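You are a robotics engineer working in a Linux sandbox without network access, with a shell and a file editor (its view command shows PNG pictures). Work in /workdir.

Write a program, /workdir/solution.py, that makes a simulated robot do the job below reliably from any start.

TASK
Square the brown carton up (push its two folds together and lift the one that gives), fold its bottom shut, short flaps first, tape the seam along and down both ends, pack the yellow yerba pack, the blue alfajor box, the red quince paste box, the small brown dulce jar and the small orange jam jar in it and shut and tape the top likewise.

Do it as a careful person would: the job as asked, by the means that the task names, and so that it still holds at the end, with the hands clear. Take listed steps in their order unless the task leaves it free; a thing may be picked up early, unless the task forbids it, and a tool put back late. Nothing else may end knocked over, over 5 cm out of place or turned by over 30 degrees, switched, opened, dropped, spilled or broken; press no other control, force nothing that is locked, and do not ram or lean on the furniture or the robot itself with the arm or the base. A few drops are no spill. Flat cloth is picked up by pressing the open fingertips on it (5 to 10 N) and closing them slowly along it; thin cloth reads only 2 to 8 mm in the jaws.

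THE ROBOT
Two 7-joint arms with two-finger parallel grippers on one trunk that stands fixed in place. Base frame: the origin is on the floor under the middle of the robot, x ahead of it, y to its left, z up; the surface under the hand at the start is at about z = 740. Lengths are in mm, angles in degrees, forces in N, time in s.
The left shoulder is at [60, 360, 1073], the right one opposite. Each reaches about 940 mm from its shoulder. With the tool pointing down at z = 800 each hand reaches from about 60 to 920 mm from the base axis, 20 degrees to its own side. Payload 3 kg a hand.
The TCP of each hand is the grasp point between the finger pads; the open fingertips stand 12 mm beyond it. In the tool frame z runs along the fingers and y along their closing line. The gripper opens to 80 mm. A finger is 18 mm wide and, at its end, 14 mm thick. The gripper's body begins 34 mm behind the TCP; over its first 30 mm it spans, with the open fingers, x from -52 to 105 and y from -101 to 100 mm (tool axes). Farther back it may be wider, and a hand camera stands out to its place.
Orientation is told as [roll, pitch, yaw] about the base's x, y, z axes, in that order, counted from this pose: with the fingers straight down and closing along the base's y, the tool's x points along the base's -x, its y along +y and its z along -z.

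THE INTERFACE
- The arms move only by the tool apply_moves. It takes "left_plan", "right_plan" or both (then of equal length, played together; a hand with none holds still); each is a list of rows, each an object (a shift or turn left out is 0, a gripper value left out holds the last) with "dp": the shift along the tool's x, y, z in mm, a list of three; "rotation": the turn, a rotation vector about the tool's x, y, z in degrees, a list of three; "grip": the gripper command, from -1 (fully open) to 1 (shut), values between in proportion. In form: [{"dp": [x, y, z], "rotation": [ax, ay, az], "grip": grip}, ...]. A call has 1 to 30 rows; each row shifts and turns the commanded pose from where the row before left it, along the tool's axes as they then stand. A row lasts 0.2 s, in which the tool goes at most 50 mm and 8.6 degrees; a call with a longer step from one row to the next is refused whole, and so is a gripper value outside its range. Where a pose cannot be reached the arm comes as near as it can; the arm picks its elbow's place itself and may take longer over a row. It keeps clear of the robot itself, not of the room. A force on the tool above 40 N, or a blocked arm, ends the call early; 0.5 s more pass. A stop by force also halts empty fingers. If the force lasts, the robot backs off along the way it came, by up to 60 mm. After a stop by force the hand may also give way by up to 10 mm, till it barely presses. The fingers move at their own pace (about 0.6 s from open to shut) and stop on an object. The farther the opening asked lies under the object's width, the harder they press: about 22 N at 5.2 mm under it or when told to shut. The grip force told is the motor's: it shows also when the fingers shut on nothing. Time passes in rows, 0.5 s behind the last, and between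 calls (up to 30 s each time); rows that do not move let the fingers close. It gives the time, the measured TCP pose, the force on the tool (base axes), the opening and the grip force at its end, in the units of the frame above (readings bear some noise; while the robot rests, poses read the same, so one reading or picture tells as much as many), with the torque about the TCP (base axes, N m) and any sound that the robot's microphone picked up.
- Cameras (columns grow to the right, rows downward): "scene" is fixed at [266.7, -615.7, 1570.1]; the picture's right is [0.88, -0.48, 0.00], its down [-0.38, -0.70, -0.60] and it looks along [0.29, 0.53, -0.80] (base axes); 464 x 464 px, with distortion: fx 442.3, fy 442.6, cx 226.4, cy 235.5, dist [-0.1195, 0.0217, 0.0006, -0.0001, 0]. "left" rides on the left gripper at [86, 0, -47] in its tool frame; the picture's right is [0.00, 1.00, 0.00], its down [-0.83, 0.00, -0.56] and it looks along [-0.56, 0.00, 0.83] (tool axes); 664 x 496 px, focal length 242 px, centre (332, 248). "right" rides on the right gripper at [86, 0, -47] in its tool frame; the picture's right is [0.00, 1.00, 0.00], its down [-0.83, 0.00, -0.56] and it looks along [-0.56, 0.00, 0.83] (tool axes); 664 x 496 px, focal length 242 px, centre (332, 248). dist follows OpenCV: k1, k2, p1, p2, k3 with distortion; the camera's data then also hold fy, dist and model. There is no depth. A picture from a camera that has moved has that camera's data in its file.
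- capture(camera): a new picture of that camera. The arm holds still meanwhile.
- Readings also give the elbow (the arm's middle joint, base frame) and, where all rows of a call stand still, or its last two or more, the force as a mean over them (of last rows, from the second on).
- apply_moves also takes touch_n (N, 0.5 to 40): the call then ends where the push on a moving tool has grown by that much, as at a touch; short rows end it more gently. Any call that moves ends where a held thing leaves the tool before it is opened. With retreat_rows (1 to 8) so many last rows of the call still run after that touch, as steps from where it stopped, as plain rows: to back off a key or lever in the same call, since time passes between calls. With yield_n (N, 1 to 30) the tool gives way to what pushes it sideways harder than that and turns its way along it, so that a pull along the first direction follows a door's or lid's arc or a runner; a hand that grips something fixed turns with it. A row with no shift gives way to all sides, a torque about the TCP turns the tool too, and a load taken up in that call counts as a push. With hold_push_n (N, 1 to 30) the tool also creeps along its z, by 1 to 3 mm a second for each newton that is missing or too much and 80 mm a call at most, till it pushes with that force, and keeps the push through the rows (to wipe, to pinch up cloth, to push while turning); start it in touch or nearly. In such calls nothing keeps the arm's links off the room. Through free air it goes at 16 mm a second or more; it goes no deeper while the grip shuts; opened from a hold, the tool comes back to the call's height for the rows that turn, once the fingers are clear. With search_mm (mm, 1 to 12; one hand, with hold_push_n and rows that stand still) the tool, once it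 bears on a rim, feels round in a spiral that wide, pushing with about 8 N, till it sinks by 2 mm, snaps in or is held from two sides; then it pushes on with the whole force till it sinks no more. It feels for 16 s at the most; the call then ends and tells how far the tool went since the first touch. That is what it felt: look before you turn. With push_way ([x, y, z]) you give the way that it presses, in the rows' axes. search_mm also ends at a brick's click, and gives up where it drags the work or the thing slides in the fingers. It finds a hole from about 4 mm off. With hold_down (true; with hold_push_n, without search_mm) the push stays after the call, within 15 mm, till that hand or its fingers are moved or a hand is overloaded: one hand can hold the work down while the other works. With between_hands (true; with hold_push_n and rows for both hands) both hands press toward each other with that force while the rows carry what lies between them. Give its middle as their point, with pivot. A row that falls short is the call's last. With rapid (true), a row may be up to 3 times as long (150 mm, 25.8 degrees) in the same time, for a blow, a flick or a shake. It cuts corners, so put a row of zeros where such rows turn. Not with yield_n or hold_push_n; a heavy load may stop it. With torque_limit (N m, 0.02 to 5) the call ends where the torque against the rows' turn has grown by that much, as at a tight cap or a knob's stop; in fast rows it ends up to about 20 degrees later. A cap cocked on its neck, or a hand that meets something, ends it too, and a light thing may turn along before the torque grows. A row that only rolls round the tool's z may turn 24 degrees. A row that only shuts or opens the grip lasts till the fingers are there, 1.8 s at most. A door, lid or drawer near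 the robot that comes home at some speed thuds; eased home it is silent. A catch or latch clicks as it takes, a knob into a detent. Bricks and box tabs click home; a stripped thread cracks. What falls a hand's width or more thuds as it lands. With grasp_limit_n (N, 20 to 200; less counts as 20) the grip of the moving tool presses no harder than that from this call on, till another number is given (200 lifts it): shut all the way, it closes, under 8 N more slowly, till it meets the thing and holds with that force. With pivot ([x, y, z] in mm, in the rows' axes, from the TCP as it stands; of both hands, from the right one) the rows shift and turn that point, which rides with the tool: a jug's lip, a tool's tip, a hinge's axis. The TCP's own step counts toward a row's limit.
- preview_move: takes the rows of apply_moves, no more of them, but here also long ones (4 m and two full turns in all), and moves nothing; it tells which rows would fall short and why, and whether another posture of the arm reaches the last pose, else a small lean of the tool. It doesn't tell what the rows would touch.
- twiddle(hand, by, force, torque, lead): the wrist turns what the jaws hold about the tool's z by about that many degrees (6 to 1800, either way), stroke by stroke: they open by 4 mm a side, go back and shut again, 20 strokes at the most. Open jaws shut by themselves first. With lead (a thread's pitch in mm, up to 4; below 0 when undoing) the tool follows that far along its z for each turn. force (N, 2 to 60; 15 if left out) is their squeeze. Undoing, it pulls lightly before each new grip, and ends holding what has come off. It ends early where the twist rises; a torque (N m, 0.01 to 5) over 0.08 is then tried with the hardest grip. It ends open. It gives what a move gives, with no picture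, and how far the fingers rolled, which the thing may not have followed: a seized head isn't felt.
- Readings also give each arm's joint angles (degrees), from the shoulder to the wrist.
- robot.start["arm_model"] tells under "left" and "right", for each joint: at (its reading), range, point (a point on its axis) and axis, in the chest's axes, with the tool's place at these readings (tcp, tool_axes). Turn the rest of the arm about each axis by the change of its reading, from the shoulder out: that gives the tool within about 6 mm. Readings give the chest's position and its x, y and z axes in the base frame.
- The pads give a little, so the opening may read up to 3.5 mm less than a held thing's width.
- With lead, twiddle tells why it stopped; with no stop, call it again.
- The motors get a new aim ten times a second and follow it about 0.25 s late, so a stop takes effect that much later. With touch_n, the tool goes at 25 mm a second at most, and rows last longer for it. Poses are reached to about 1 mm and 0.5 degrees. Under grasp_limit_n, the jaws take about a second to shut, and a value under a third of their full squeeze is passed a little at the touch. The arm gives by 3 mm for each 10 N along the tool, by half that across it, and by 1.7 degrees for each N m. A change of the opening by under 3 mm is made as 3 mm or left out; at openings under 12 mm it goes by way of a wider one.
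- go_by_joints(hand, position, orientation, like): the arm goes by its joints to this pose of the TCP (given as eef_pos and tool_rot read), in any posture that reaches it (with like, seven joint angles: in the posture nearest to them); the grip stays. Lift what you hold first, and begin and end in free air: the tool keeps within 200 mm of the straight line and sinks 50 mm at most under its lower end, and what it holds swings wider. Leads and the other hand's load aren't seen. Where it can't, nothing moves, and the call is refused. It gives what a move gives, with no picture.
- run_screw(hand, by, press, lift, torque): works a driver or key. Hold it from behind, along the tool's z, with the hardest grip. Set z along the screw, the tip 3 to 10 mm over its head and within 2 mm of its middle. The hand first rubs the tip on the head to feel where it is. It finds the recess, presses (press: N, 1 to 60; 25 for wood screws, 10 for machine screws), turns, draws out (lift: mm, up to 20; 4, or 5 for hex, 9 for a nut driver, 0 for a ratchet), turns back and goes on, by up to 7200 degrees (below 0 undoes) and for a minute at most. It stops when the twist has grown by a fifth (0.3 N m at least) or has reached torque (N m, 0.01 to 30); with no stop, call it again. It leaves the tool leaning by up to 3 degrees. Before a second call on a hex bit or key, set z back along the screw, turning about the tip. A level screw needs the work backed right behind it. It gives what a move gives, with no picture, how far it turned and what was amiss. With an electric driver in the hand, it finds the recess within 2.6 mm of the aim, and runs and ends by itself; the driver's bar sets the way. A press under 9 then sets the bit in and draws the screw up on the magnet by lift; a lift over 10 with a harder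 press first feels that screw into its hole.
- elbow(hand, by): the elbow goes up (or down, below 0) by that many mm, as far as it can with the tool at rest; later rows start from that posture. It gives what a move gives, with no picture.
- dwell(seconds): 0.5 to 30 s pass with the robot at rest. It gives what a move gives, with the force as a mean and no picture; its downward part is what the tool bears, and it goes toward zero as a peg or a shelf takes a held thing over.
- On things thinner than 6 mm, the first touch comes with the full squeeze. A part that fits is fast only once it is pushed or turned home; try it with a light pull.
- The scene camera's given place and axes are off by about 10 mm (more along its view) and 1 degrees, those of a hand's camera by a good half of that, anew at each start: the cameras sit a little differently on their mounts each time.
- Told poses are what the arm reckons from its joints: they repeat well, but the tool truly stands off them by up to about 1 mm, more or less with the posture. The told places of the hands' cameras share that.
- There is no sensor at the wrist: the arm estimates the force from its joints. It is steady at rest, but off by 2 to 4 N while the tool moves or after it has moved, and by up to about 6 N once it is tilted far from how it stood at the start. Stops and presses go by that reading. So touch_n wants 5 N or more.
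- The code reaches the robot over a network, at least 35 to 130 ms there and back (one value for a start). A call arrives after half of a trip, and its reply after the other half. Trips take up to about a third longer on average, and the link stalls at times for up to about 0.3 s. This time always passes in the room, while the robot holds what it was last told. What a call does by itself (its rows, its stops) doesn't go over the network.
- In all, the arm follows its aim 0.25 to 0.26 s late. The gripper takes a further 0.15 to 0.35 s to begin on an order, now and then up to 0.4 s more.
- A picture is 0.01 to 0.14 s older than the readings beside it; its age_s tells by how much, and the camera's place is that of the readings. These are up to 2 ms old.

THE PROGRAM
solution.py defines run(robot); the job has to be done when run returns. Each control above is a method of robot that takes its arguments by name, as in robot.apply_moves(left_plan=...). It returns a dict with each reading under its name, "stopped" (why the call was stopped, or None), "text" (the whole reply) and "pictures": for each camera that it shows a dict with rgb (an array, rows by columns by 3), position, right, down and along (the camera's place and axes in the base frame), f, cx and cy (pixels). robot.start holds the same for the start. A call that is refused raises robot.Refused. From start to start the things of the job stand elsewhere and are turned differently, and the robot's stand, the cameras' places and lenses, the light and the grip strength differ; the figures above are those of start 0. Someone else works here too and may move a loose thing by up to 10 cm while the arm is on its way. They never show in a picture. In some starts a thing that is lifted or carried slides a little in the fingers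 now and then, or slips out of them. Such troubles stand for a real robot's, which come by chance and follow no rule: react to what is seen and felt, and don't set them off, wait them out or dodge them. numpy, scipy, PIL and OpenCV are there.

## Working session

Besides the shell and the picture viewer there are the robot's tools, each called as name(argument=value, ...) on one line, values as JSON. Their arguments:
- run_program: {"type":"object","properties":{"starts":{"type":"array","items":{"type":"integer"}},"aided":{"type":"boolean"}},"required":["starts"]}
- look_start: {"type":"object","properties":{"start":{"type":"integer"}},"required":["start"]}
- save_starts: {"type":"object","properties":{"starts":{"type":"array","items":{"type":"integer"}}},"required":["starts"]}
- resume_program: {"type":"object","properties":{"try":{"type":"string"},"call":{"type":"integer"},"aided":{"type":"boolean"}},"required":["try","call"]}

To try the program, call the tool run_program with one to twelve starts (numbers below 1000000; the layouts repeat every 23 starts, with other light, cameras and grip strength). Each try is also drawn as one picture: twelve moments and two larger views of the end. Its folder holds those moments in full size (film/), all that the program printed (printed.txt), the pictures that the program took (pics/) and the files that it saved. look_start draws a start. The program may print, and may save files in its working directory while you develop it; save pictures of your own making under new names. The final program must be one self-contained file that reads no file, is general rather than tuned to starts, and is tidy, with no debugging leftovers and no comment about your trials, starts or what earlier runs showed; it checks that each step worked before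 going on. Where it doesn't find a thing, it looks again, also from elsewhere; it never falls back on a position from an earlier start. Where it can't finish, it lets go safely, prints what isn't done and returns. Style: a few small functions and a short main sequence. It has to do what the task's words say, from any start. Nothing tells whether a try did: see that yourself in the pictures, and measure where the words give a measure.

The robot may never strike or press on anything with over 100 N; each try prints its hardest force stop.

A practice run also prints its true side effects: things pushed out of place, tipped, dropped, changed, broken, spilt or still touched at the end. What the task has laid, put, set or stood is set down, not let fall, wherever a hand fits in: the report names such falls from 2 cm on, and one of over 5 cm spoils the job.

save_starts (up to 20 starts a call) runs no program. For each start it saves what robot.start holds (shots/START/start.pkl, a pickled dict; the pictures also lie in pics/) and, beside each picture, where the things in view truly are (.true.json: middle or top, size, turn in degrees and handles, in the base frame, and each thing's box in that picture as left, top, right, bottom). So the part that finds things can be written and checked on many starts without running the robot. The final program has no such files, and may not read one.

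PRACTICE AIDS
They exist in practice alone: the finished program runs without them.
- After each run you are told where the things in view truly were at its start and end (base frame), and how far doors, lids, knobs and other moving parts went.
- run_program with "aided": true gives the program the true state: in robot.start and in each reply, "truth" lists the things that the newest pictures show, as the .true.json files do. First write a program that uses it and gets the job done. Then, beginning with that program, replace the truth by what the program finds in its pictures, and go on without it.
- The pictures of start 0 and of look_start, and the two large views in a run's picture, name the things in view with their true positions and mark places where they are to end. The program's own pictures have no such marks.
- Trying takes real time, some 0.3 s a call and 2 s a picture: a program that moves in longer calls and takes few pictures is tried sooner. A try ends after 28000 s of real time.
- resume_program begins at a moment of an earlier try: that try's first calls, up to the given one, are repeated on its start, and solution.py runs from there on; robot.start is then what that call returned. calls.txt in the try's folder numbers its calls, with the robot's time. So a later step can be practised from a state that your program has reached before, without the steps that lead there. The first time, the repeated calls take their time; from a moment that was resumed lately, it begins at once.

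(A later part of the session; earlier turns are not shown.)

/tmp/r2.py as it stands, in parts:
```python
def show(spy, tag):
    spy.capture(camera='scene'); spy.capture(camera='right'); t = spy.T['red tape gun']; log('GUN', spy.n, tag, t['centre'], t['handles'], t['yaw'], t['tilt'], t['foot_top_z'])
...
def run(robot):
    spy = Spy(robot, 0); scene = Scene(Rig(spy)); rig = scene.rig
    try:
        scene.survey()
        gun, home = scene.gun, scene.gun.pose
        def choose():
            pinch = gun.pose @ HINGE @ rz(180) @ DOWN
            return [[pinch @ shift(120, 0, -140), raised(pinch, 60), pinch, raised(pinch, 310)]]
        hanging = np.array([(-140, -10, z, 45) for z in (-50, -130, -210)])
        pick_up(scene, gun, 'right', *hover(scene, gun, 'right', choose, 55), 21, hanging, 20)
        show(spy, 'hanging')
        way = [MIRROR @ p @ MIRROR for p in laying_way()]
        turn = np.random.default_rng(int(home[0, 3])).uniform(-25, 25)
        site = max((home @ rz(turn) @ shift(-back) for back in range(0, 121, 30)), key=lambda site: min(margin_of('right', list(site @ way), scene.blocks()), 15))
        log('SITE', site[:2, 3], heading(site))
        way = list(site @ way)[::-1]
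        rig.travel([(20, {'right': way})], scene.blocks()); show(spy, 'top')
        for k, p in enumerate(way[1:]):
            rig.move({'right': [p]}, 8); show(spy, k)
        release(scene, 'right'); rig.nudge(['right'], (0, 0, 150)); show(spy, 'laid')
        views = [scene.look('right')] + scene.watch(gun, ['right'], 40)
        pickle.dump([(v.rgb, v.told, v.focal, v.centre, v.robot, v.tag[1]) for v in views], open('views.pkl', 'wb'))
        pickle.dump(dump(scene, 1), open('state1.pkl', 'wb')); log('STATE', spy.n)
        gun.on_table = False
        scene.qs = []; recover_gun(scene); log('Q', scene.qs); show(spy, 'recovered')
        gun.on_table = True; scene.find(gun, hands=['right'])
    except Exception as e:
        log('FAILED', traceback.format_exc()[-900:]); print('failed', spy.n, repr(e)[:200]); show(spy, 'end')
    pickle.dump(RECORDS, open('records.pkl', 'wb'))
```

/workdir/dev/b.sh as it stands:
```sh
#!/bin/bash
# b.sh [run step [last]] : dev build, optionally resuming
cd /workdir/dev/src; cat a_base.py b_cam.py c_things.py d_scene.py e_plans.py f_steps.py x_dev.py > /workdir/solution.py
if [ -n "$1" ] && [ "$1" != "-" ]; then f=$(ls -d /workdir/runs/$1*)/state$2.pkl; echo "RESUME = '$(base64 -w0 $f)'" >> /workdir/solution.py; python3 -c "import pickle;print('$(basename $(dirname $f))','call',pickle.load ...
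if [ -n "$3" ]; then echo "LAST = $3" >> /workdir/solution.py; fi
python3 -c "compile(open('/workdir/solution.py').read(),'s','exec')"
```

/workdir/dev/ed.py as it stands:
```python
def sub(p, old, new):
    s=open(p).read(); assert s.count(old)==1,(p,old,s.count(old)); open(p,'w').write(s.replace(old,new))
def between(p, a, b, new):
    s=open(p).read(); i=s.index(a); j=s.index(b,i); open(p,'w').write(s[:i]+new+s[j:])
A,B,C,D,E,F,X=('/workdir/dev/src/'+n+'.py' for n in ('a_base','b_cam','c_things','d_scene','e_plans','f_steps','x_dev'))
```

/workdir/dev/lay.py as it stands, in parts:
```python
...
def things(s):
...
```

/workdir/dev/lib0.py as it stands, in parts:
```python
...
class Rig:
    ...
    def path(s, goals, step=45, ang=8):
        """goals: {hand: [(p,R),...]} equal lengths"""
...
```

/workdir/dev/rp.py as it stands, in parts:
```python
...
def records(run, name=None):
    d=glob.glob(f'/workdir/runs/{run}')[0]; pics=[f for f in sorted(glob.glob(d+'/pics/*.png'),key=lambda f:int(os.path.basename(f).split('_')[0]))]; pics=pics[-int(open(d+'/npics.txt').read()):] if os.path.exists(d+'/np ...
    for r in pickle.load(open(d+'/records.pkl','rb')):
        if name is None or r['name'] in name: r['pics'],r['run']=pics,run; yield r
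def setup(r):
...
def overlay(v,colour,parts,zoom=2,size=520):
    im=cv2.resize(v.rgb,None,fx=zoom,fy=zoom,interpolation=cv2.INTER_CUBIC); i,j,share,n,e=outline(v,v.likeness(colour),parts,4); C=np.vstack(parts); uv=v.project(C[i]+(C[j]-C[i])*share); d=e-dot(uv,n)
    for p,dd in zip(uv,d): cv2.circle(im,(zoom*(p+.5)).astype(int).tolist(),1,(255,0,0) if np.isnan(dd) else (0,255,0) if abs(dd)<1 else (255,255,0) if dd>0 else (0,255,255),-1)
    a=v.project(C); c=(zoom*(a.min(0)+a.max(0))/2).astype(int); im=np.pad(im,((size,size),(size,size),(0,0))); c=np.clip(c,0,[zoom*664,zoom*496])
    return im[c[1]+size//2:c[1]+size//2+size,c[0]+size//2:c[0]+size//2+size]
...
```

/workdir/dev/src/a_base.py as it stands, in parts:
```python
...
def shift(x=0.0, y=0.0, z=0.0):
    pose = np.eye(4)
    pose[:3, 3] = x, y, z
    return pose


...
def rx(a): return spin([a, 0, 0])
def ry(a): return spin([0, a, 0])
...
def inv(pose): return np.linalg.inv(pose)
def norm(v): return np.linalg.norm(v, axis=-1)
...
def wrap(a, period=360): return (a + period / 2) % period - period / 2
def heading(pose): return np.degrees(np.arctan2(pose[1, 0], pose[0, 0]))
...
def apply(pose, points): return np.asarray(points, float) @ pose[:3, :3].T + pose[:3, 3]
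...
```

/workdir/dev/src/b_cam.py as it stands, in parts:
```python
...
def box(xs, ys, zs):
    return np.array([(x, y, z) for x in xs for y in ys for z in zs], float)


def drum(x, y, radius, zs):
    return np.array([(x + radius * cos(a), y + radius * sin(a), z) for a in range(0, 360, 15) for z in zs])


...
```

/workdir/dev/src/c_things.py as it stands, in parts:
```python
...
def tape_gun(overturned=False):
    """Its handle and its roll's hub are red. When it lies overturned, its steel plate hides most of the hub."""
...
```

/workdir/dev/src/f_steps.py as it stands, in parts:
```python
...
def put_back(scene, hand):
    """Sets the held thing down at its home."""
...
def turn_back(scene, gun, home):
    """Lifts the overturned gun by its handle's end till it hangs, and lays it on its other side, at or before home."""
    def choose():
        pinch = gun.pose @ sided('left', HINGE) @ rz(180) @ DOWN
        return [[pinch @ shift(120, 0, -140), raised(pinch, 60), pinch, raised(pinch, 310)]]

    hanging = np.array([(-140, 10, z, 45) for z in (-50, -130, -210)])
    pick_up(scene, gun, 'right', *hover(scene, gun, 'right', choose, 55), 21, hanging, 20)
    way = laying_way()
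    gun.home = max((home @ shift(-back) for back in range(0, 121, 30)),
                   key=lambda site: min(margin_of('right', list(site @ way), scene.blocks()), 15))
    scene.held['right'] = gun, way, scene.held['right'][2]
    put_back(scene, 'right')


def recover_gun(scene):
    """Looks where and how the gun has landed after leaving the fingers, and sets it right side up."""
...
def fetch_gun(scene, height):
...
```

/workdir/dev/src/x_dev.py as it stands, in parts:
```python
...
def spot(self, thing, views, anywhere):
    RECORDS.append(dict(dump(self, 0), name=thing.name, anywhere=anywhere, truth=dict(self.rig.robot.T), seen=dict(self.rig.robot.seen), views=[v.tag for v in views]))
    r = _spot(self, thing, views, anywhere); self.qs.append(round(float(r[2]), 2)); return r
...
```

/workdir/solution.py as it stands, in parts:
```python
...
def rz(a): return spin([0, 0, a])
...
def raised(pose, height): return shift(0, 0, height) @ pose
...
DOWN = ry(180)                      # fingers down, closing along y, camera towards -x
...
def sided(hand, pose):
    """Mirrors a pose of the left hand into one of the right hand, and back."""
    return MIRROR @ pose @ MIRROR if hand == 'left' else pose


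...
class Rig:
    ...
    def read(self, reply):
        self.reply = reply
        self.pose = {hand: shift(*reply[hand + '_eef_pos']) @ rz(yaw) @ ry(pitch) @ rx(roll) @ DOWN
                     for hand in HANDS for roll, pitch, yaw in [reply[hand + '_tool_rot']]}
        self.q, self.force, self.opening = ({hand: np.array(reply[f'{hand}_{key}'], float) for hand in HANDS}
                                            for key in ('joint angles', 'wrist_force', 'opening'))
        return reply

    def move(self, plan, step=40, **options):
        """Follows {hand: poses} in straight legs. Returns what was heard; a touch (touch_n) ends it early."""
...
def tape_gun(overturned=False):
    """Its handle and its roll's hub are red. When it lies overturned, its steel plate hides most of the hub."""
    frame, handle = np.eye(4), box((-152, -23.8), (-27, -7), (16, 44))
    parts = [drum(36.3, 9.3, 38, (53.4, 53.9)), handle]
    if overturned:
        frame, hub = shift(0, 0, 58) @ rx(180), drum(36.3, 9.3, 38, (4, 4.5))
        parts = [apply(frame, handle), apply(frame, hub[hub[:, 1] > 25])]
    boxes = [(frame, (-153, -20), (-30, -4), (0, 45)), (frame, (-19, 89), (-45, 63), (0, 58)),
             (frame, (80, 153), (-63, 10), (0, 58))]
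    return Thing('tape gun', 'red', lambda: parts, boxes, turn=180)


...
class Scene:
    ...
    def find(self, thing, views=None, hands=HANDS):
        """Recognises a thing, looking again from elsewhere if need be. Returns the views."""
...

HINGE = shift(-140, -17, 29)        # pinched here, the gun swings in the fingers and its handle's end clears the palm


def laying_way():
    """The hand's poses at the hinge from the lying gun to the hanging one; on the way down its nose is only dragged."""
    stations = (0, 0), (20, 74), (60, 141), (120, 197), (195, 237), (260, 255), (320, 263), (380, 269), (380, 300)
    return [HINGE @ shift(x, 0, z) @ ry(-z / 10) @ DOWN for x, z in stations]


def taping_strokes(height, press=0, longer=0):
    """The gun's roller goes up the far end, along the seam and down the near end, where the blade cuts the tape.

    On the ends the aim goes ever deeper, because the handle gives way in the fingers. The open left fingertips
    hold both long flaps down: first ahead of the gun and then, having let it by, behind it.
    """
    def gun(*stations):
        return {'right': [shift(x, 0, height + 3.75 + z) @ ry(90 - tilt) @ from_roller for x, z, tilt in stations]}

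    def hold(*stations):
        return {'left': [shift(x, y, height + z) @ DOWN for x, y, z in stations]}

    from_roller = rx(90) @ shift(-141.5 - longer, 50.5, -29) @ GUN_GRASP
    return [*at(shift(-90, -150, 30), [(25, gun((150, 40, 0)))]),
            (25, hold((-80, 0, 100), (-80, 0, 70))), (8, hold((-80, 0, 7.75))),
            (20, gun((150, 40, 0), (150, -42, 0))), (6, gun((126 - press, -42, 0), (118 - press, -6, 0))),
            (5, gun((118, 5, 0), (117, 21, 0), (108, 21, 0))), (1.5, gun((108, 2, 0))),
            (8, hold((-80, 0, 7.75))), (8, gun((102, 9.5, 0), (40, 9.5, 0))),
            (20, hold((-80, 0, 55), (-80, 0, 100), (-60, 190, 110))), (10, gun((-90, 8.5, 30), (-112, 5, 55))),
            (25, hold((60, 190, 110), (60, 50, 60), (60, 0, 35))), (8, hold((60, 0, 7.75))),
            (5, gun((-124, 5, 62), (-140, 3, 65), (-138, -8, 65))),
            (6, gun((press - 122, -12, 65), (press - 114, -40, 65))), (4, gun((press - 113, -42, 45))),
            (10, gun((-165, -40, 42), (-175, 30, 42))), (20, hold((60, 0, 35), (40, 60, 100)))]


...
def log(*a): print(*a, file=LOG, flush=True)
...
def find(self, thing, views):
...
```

```bash
cd /workdir/runs; for s in 2 4; do echo == $s; awk '/F .* tray/{p=1} p' 099_start$s/log.txt | grep -v go_by | cut -c1-190 | awk 'NR<52' ; grep '^Q\|^GUN.*rec\|^F.*gun' 099_start$s/log.txt; done
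```

```text
== 2
F 49 tray [710.  69.  68.]  [0.86] err [-0.6  0.6] 0.2 
  50 apply [3,-31,4,147,6,54,-16] r [-1,0,2] [1,0,0] 79.9 55.1 
  56 apply [82,-51,-105,117,-58,62,-175] r [-1,1,2] [0,0,1] 79.9 55.1 
F 57 tape gun [ 580. -634.    0.]  [0.91] err [-0.6 -1.5] -0.1 
  58 apply [73,-55,-119,133,-77,47,-168] r [1,1,3] [2,0,2] 79.9 55.1 
  59 apply [73,-55,-119,133,-77,47,-168] r [1,1,3] [2,0,2] 79.9 21.8 
  60 apply [45,-46,-69,128,-43,77,-184] r [0,0,1] [0,0,-5] 79.9 21.8 
GUN 62 hanging [475.0, -633.0, 937.0] [[449.0, -650.0, 1027.0]] 0.0 74 [781.0, 1092.0]
SITE [ 579.  -633.4] -11.820389577056869
  68 apply [-8,38,-19,76,25,40,-25] r [-2,-3,3] [0,1,-4] 79.9 21.8 
GUN 70 top [866.0, -693.0, 929.0] [[841.0, -670.0, 1018.0]] -12.0 108 [774.0, 1084.0]
  71 apply [-9,40,-19,75,25,42,-24] r [-1,-2,4] [-1,2,-2] 79.9 21.8 
GUN 73 0 [857.0, -691.0, 894.0] [[838.0, -669.0, 985.0]] -11.0 104 [738.0, 1050.0]
  74 apply [-7,29,-19,94,25,34,-28] r [-2,-2,3] [2,0,4] 79.9 21.8 
GUN 76 1 [803.0, -680.0, 892.0] [[780.0, -658.0, 981.0]] -10.0 106 [736.0, 1048.0]
  77 apply [-5,20,-20,108,24,30,-29] r [-2,-1,3] [1,1,0] 79.9 21.8 
GUN 79 2 [758.0, -670.0, 888.0] [[727.0, -646.0, 975.0]] -11.0 113 [735.0, 1041.0]
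  80 apply [-4,12,-21,122,21,25,-30] r [-2,-2,3] [1,1,-1] 79.9 21.8 
GUN 82 3 [714.0, -662.0, 881.0] [[670.0, -635.0, 961.0]] -12.0 121 [734.0, 1027.0]
  83 apply [-4,5,-23,136,18,21,-30] r [-1,-1,3] [1,0,1] 79.9 21.8 
GUN 85 4 [666.0, -652.0, 862.0] [[605.0, -621.0, 928.0]] -12.0 135 [734.0, 991.0]
  86 apply [-5,5,-22,145,19,18,-33] r [1,-1,1] [1,2,0] 79.9 21.8 
GUN 88 5 [630.0, -643.0, 835.0] [[554.0, -610.0, 882.0]] -11.0 150 [734.0, 937.0]
  89 apply [-8,12,-19,148,25,15,-38] r [0,0,1] [1,0,0] 79.9 21.8 
GUN 91 6 [606.0, -638.0, 802.0] [[521.0, -603.0, 826.0]] -12.0 165 [735.0, 870.0]
  92 apply [-10,24,-15,144,27,14,-39] r [-1,0,2] [1,1,3] 79.9 21.8 
GUN 94 7 [592.0, -636.0, 768.0] [[505.0, -600.0, 766.0]] -12.0 178 [735.0, 802.0]
  95 apply [-10,24,-16,144,27,14,-38] r [-1,0,2] [0,0,1] 79.9 57.0 
  96 apply [1,-3,-32,147,-3,35,-17] r [-1,-1,2] [0,1,-1] 79.9 57.0 
GUN 98 laid [592.0, -635.0, 767.0] [[504.0, -599.0, 761.0]] -12.0 176 [727.0, 808.0]
  100 apply [1,-2,-32,147,-2,35,-17] r [-1,0,2] [0,2,0] 79.9 79.9 
  103 apply [-34,8,0,110,0,62,-73] r [1,1,0] [0,0,-1] 79.9 79.9 
STATE 104
  110 apply [10,-12,8,114,6,93,17] [10,-16,-3,118,2,94,8] lr [-1,1,3] [1,-1,0] 79.9 79.9 
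  120 apply [28,8,-2,96,0,76,95] [-1,-8,-13,118,-12,68,-100] lr [-1,1,1] [0,2,0] 79.9 79.9 
  129 apply [14,20,0,84,4,90,13] [-21,10,-2,99,-6,85,-22] lr [2,0,3] [0,1,0] 79.9 79.9 
  139 apply [11,-3,-4,112,-11,72,-80] [12,-6,4,113,0,73,86] lr [-1,2,4] [1,-2,0] 79.9 79.9 
  147 apply [23,4,8,104,1,61,-10] [8,-8,-10,119,2,57,-13] lr [0,2,0] [0,3,0] 79.9 79.9 
  153 apply [26,-22,3,140,2,52,-2] [3,-31,4,147,6,54,-16] lr [2,0,0] [0,0,0] 79.9 79.9 
  156 apply [3,-31,4,147,6,54,-16] r [2,0,0] [0,0,0] 79.9 55.1 
  162 apply [90,-41,-111,119,-48,55,-162] r [-1,1,3] [1,0,0] 79.9 55.1 
F 163 tape gun [ 592. -631.  -10.]  [0.64] err [ 1.  -3.8] -1.6 
  164 apply [87,-43,-126,137,-70,36,-152] r [-2,0,2] [0,0,2] 79.9 55.1 
  165 apply [87,-43,-126,137,-70,36,-152] r [-2,0,2] [-1,-1,2] 79.9 21.8 
  166 apply [43,-39,-63,132,-36,72,-171] r [1,2,2] [1,0,-6] 79.9 21.8 
  167 apply [131,-42,-142,76,-18,41,-15] r [-1,0,2] [0,2,-4] 79.9 21.8 
  168 apply [98,-20,-125,121,-10,28,-24] r [0,-1,2] [2,2,0] 79.9 21.8 
  169 apply [98,-19,-138,142,-22,19,-23] r [-1,2,1] [2,1,-1] 79.9 21.8 
  170 apply [104,-27,-147,138,-38,24,-10] r [-1,1,2] [0,-1,0] 79.9 21.8 
  171 apply [102,-33,-146,135,-49,24,-3] r [-2,2,2] [0,0,1] 79.9 21.8 stopped in row 8 (right hand): the force on the tool changed by as much as was asked; the commanded pose now lies on the
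  172 apply [102,-33,-146,135,-49,24,-3] r [-2,2,2] [0,1,2] 79.9 31.8 
F 49 tape gun [ 579. -633.    1.]  [0.95] err [-0.  -1.6] -0.6 age19 
F 57 tape gun [ 580. -634.    0.]  [0.91] err [-0.6 -1.5] -0.1 
F 163 tape gun [ 592. -631.  -10.]  [0.64] err [ 1.  -3.8] -1.6 
Q [0.64]
GUN 177 recovered [596.0, -634.0, 769.0] [[502.0, -652.0, 769.0]] 0.0 0 [740.0, 798.0]
F 183 tape gun [ 595. -634.    0.]  [0.98] err [ 1.1 -0.1] -0.2 
== 4
F 51 tray [818. 107. -25.]  [0.98] err [-0.7 -0.3] 0.1 age23 
  52 apply [3,-31,4,148,6,54,-16] r [-1,-2,-1] [3,1,1] 80.1 54.9 
  57 apply [18,67,-69,77,62,77,105] r [0,-2,0] [0,0,-1] 80.1 54.9 
F 58 tape gun [ 731. -639.   24.]  [0.93] err [ 0.5 -0.6] -0.9 
  59 apply [18,71,-62,96,72,62,87] r [0,-2,0] [1,0,0] 80.1 54.9 
  60 apply [18,71,-62,96,72,62,87] r [0,-2,0] [2,0,1] 80.1 22.1 
  61 apply [25,52,-84,89,52,86,95] r [-1,-1,1] [1,-1,-7] 80.1 22.1 
GUN 63 hanging [634.0, -682.0, 935.0] [[618.0, -708.0, 1025.0]] 23.0 75 [779.0, 1091.0]
SITE [ 681.5 -672.1] 31.588540078006684
  69 apply [-20,47,7,56,20,58,-55] r [0,-1,2] [2,0,-5] 80.1 21.8 
GUN 71 top [926.0, -523.0, 925.0] [[895.0, -521.0, 1015.0]] 32.0 106 [769.0, 1081.0]
  72 apply [-19,49,6,56,18,57,-54] r [1,-1,2] [1,-1,-1] 80.1 21.8 
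GUN 74 0 [920.0, -526.0, 893.0] [[893.0, -522.0, 984.0]] 32.0 103 [737.0, 1049.0]
  75 apply [-23,39,6,74,21,52,-60] r [0,-2,1] [1,1,5] 80.1 21.8 
GUN 77 1 [879.0, -550.0, 891.0] [[846.0, -551.0, 980.0]] 33.0 108 [735.0, 1047.0]
  78 apply [-27,32,6,86,22,49,-66] r [0,-1,1] [3,0,-1] 80.1 21.8 
GUN 80 2 [839.0, -575.0, 888.0] [[799.0, -580.0, 973.0]] 32.0 113 [735.0, 1040.0]
  81 apply [-31,26,6,96,24,47,-72] r [0,0,2] [2,0,-1] 80.1 22.1 
GUN 83 3 [799.0, -599.0, 880.0] [[749.0, -611.0, 960.0]] 32.0 122 [734.0, 1026.0]
  84 apply [-34,23,4,105,23,44,-78] r [0,-2,0] [4,0,0] 80.1 22.1 
GUN 86 4 [758.0, -625.0, 862.0] [[692.0, -645.0, 928.0]] 32.0 135 [734.0, 991.0]
  87 apply [-35,25,1,111,19,40,-80] r [-1,-1,0] [3,-2,0] 80.1 22.1 
GUN 89 5 [726.0, -645.0, 835.0] [[647.0, -673.0, 881.0]] 32.0 150 [734.0, 936.0]
  90 apply [-34,31,-2,112,14,35,-79] r [0,-2,-1] [2,0,-1] 80.1 22.1 
GUN 92 6 [704.0, -658.0, 802.0] [[618.0, -691.0, 825.0]] 32.0 166 [735.0, 868.0]
  93 apply [-30,39,-7,110,9,30,-74] r [0,-2,-1] [2,-2,1] 80.1 22.1 
GUN 95 7 [693.0, -666.0, 768.0] [[604.0, -700.0, 766.0]] 32.0 178 [735.0, 802.0]
  96 apply [-30,40,-7,110,9,31,-74] r [0,-2,-1] [2,-1,0] 80.1 57.1 
  97 apply [-29,23,-9,112,5,46,-72] r [0,-2,0] [0,0,-1] 80.1 57.1 
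GUN 99 laid [690.0, -665.0, 767.0] [[601.0, -699.0, 761.0]] 32.0 176 [728.0, 807.0]
  101 apply [-29,23,-9,112,5,46,-72] r [0,-2,0] [0,0,0] 80.1 80.1 
  104 apply [-23,34,-5,72,3,74,-67] r [-1,-1,0] [1,-1,-1] 80.1 80.1 
STATE 105
  111 apply [9,-12,9,114,6,93,17] [10,-16,-2,118,1,94,8] lr [0,-3,0] [1,-2,0] 80.1 80.1 
  121 apply [25,8,0,96,0,76,95] [-1,-8,-13,118,-12,68,-100] lr [-1,-2,0] [2,1,1] 80.1 80.1 
  130 apply [12,20,2,84,3,90,14] [-21,10,-2,99,-6,85,-22] lr [0,-2,0] [1,-1,1] 80.1 80.1 
  140 apply [9,-3,-2,112,-11,72,-79] [11,-6,5,113,0,73,86] lr [0,0,-1] [2,-2,0] 80.1 80.1 
  148 apply [21,4,10,104,1,61,-9] [6,-8,-9,119,2,57,-14] lr [0,0,0] [2,0,0] 80.1 80.1 
  154 apply [27,-22,2,140,1,52,-1] [3,-31,4,148,6,53,-16] lr [0,-2,-2] [3,-2,0] 80.1 80.1 
FAILED Traceback (most recent call last):
  File "solution.py", line 1840, in run
    scene.qs = []; recover_gun(scene); log('Q', scene.qs); show(spy, 'recovered')
                   ~~~~~~~~~~~^^^^^^^
  File "solution.py", line 1397, in recover_gun
    require(max(qualities) > 0.45, 'the tape gun is not to be found')
    ~~~~~~~^^^^^^^^^^^^^^^^^^^^^^^^^^^^^^^^^^^^^^^^^^^^^^^^^^^^^^^^^^
  File "solution.py", line 23, in require
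    raise Trouble(complaint)
<run_path>.Trouble: the tape gun is not to be found

GUN 158 end [678.0, -655.0, 767.0] [[589.0, -686.0, 761.0]] 30.0 175 [726.0, 809.0]
F 51 tape gun [ 733. -641.   24.]  [0.96] err [0.1 1.8] -0.5 age19 
F 58 tape gun [ 731. -639.   24.]  [0.93] err [ 0.5 -0.6] -0.9 
```

View /workdir/runs/099_start2/film.png

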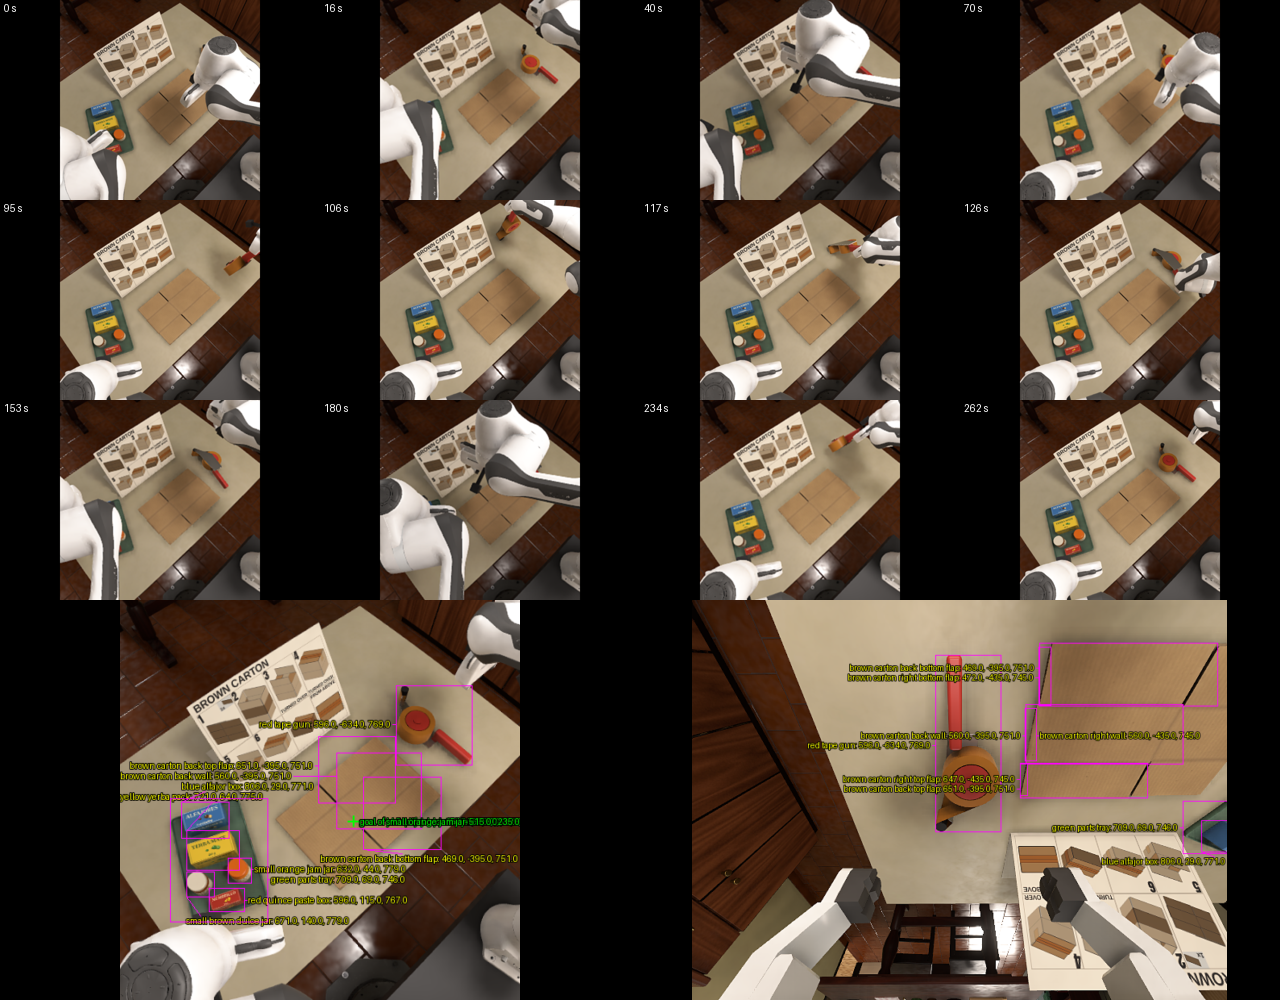

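```bash
cd /workdir/dev; export OMP_NUM_THREADS=1; cat > /tmp/t2.py <<'EOF'
import sys; sys.path.insert(0,'/workdir/dev')
from rp import *
import warnings; warnings.simplefilter('ignore')
sets=[]
for run in ('099_start2','099_start4'):
    R=list(records(run,['tape gun']))
    for r in R[2:]:
        if r['truth']['red tape gun']['tilt']>90 and (len(r['views'])==1 or not sets or sets[-1][0]['n']!=r['n']): sets.append((r,*setup(r)))
def model(pitch,roll,cut,z,hz):
    frame=shift(0,0,z)@ry(-pitch)@rx(180+roll)@shift(0,0,-29); hub=drum(36.3,9.3,38,(hz,hz+.5))
    return [apply(frame,box((-152,-23.8),(-27,-7),(16,44))),apply(frame,hub[hub[:,1]>cut])]
for P in ((0,0,25,29,4),(3.7,0,25,27,4),(3.7,2,25,27,4),(3.7,-2,25,27,4),(3.7,0,30,27,4),(3.7,0,20,27,4)):
    out=[]
    for r,sc,V in sets:
        g=tape_gun(True); parts=model(*P); g.model=lambda:parts; sc.things['tape gun']=g
        pose,_,q=sc.spot(g,V,True); t=r['truth']['red tape gun']
        out.append(f"{len(V)}v q{q:.2f} {apply(inv(pose),t['centre'])[:2]} {wrap(t['yaw']-heading(pose)):.1f}")
    print(P,out)
tiles=[]
for r,sc,V in sets:
    g=tape_gun(True); parts=model(3.7,0,25,27,4); g.model=lambda:parts; sc.things['tape gun']=g; pose,_,q=sc.spot(g,V,True)
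    for v in sorted(V,key=lambda v:norm(v.pose[:3,3]-pose[:3,3]))[:1]: tiles.append(overlay(v,'red',[apply(pose,p) for p in parts],2 if len(V)==1 else 3))
    g=tape_gun(); sc.things['tape gun']=g; print('upright q',sc.spot(g,V,True)[2])
cv2.imwrite('/tmp/q.png',np.hstack(tiles)[...,::-1])
EOF
python3 /tmp/t2.py
```

```text
(0, 0, 25, 29, 4) ['12v q0.64 [ 1.4 -4.1] 0.8', '1v q0.65 [ 1.  -3.8] -1.5', '12v q0.43 [-0.7  3.5] -0.9']
(3.7, 0, 25, 27, 4) ['12v q0.85 [ 0.6 -3.1] -1.4', '1v q0.70 [-0.2 -4.1] -1.7', '12v q0.47 [-0.3  2.9] -1.2']
(3.7, 2, 25, 27, 4) ['12v q0.84 [ 0.3 -3.1] -1.3', '1v q0.62 [ 0.  -4.7] -1.8', '12v q0.50 [-0.3  2.6] -1.5']
(3.7, -2, 25, 27, 4) ['12v q0.85 [ 0.9 -3. ] -1.5', '1v q0.77 [-0.4 -3.7] -1.7', '12v q0.47 [-0.3  3.5] -1.1']
(3.7, 0, 30, 27, 4) ['12v q0.79 [ 0.6 -2.7] -1.2', '1v q0.59 [ 0.1 -3.1] -1.2', '12v q0.56 [ 0.7 -4. ] -1.6']
(3.7, 0, 20, 27, 4) ['12v q0.85 [ 0.6 -3.1] -1.4', '1v q0.70 [-0.2 -4.1] -1.7', '12v q0.47 [-0.3  2.9] -1.2']
upright q 0.14383561643835616
upright q 0.0
upright q 0.1384083044982699
```

View /tmp/q.png

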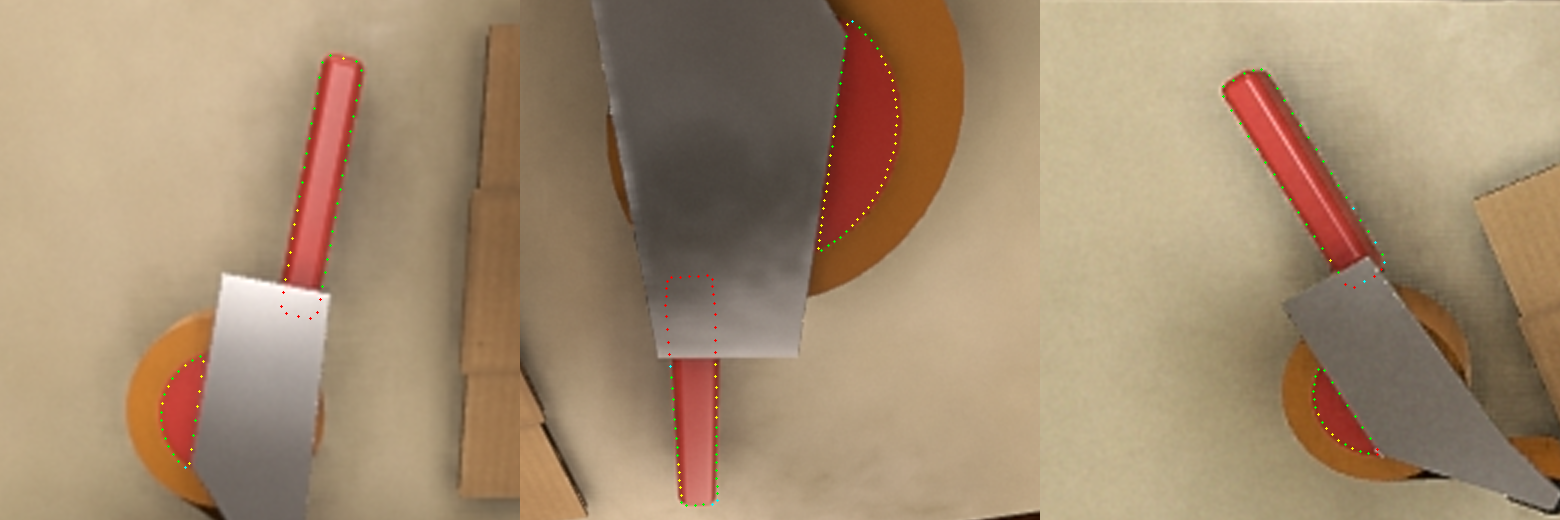

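```bash
cd /workdir/dev; cat > /tmp/e3.py <<'EOF'
import sys; sys.path.insert(0,'/workdir/dev')
from ed import *
sub(C, "shift(0, 0, 58) @ rx(180), drum", "shift(0, 0, 56) @ ry(-3.7) @ rx(180), drum")
between(E, 'HINGE = shift', 'def taping_strokes', '''def laying_way():
    """The hand at the handle's end, from the lying gun to the hanging one; on the way down the nose is only dragged."""
    stations = (-140, 29), (-120, 103), (-80, 170), (-20, 226), (55, 266), (120, 284), (180, 291), (180, 330)
    return [shift(x, -17, z) @ ry((29 - z) / 10) @ DOWN for x, z in stations]


''')
sub(F, '''        pinch = gun.pose @ sided('left', HINGE) @ rz(180) @ DOWN
        return [[pinch @ shift(120, 0, -140), raised(pinch, 60), pinch, raised(pinch, 310)]]
''', '''        pinch = gun.pose @ shift(-130, 17, 21) @ rz(180) @ DOWN     # here the handle can swing past the palm
        return [[pinch @ shift(110, 0, -150), raised(pinch, 60), pinch, raised(pinch, 310)]]
''')
sub(F, "(-140, 10, z, 45)", "(-130, 10, z, 45)")
sub(F, "max(qualities) > 0.45", "max(qualities) > 0.3")
s=open('/tmp/r2.py').read()
s=s.replace("gun.pose @ HINGE @ rz(180)","gun.pose @ shift(-130, -17, 29) @ rz(180)").replace("uniform(-25, 25)","uniform(-40, 40)")
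s=s.replace("""        for k, p in enumerate(way[1:]):
            rig.move({'right': [p]}, 8); show(spy, k)
""","""        rig.move({'right': way[1:]}, 8)
""").replace("gun.on_table = True; scene.find(gun, hands=['right'])","fetch_gun(scene, 181); put_back(scene, 'right'); show(spy, 'home'); print('home', home[:2, 3], heading(home), spy.T['red tape gun'])")
s=s.replace("scene.qs = []; recover_gun(scene); log('Q', scene.qs); show(spy, 'recovered')","scene.qs = []")
open('/tmp/r2.py','w').write(s)
EOF
python3 /tmp/e3.py; ./b.sh -; cat /tmp/r2.py >> /workdir/solution.py; sed -n '/^def turn_back/,/^def tape_shares/p' src/f_steps.py
```

```text
def turn_back(scene, gun, home):
    """Lifts the overturned gun by its handle's end till it hangs, and lays it on its other side, at or before home."""
    def choose():
        pinch = gun.pose @ shift(-130, 17, 21) @ rz(180) @ DOWN     # here the handle can swing past the palm
        return [[pinch @ shift(110, 0, -150), raised(pinch, 60), pinch, raised(pinch, 310)]]

    hanging = np.array([(-130, 10, z, 45) for z in (-50, -130, -210)])
    pick_up(scene, gun, 'right', *hover(scene, gun, 'right', choose, 55), 21, hanging, 20)
    way = laying_way()
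    gun.home = max((home @ shift(-back) for back in range(0, 121, 30)),
                   key=lambda site: min(margin_of('right', list(site @ way), scene.blocks()), 15))
    scene.held['right'] = gun, way, scene.held['right'][2]
    put_back(scene, 'right')


def recover_gun(scene):
    """Looks where and how the gun has landed after leaving the fingers, and sets it right side up."""
    def quality(gun):
        scene.things['tape gun'] = gun
        gun.pose, _, agreement = scene.spot(gun, views, True)
        return agreement

    views, overturned = scene.look_round(), tape_gun(overturned=True)
    qualities = quality(scene.gun), quality(overturned)
    require(max(qualities) > 0.3, 'the tape gun is not to be found')
    if qualities[1] > qualities[0]:
        turn_back(scene, overturned, scene.gun.home)
        scene.gun.pose = overturned.pose
    scene.things['tape gun'] = scene.gun


def fetch_gun(scene, height):
    def choose():
        grasp = gun.pose @ GUN_GRASP
        return [[gun.pose @ shift(-45, -17, 160) @ DOWN, raised(grasp, 60), grasp, shift(40, -25, 115) @ grasp]]

    gun, then = scene.gun, at(scene.carton.pose, taping_strokes(height))
    if gun.home is not None:
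        recover_gun(scene)
    pick_up(scene, gun, 'right', *hover(scene, gun, 'right', choose, 55, then), 21, GUN_BALLS, 200)


def tape_shares(views, pose, height):
```

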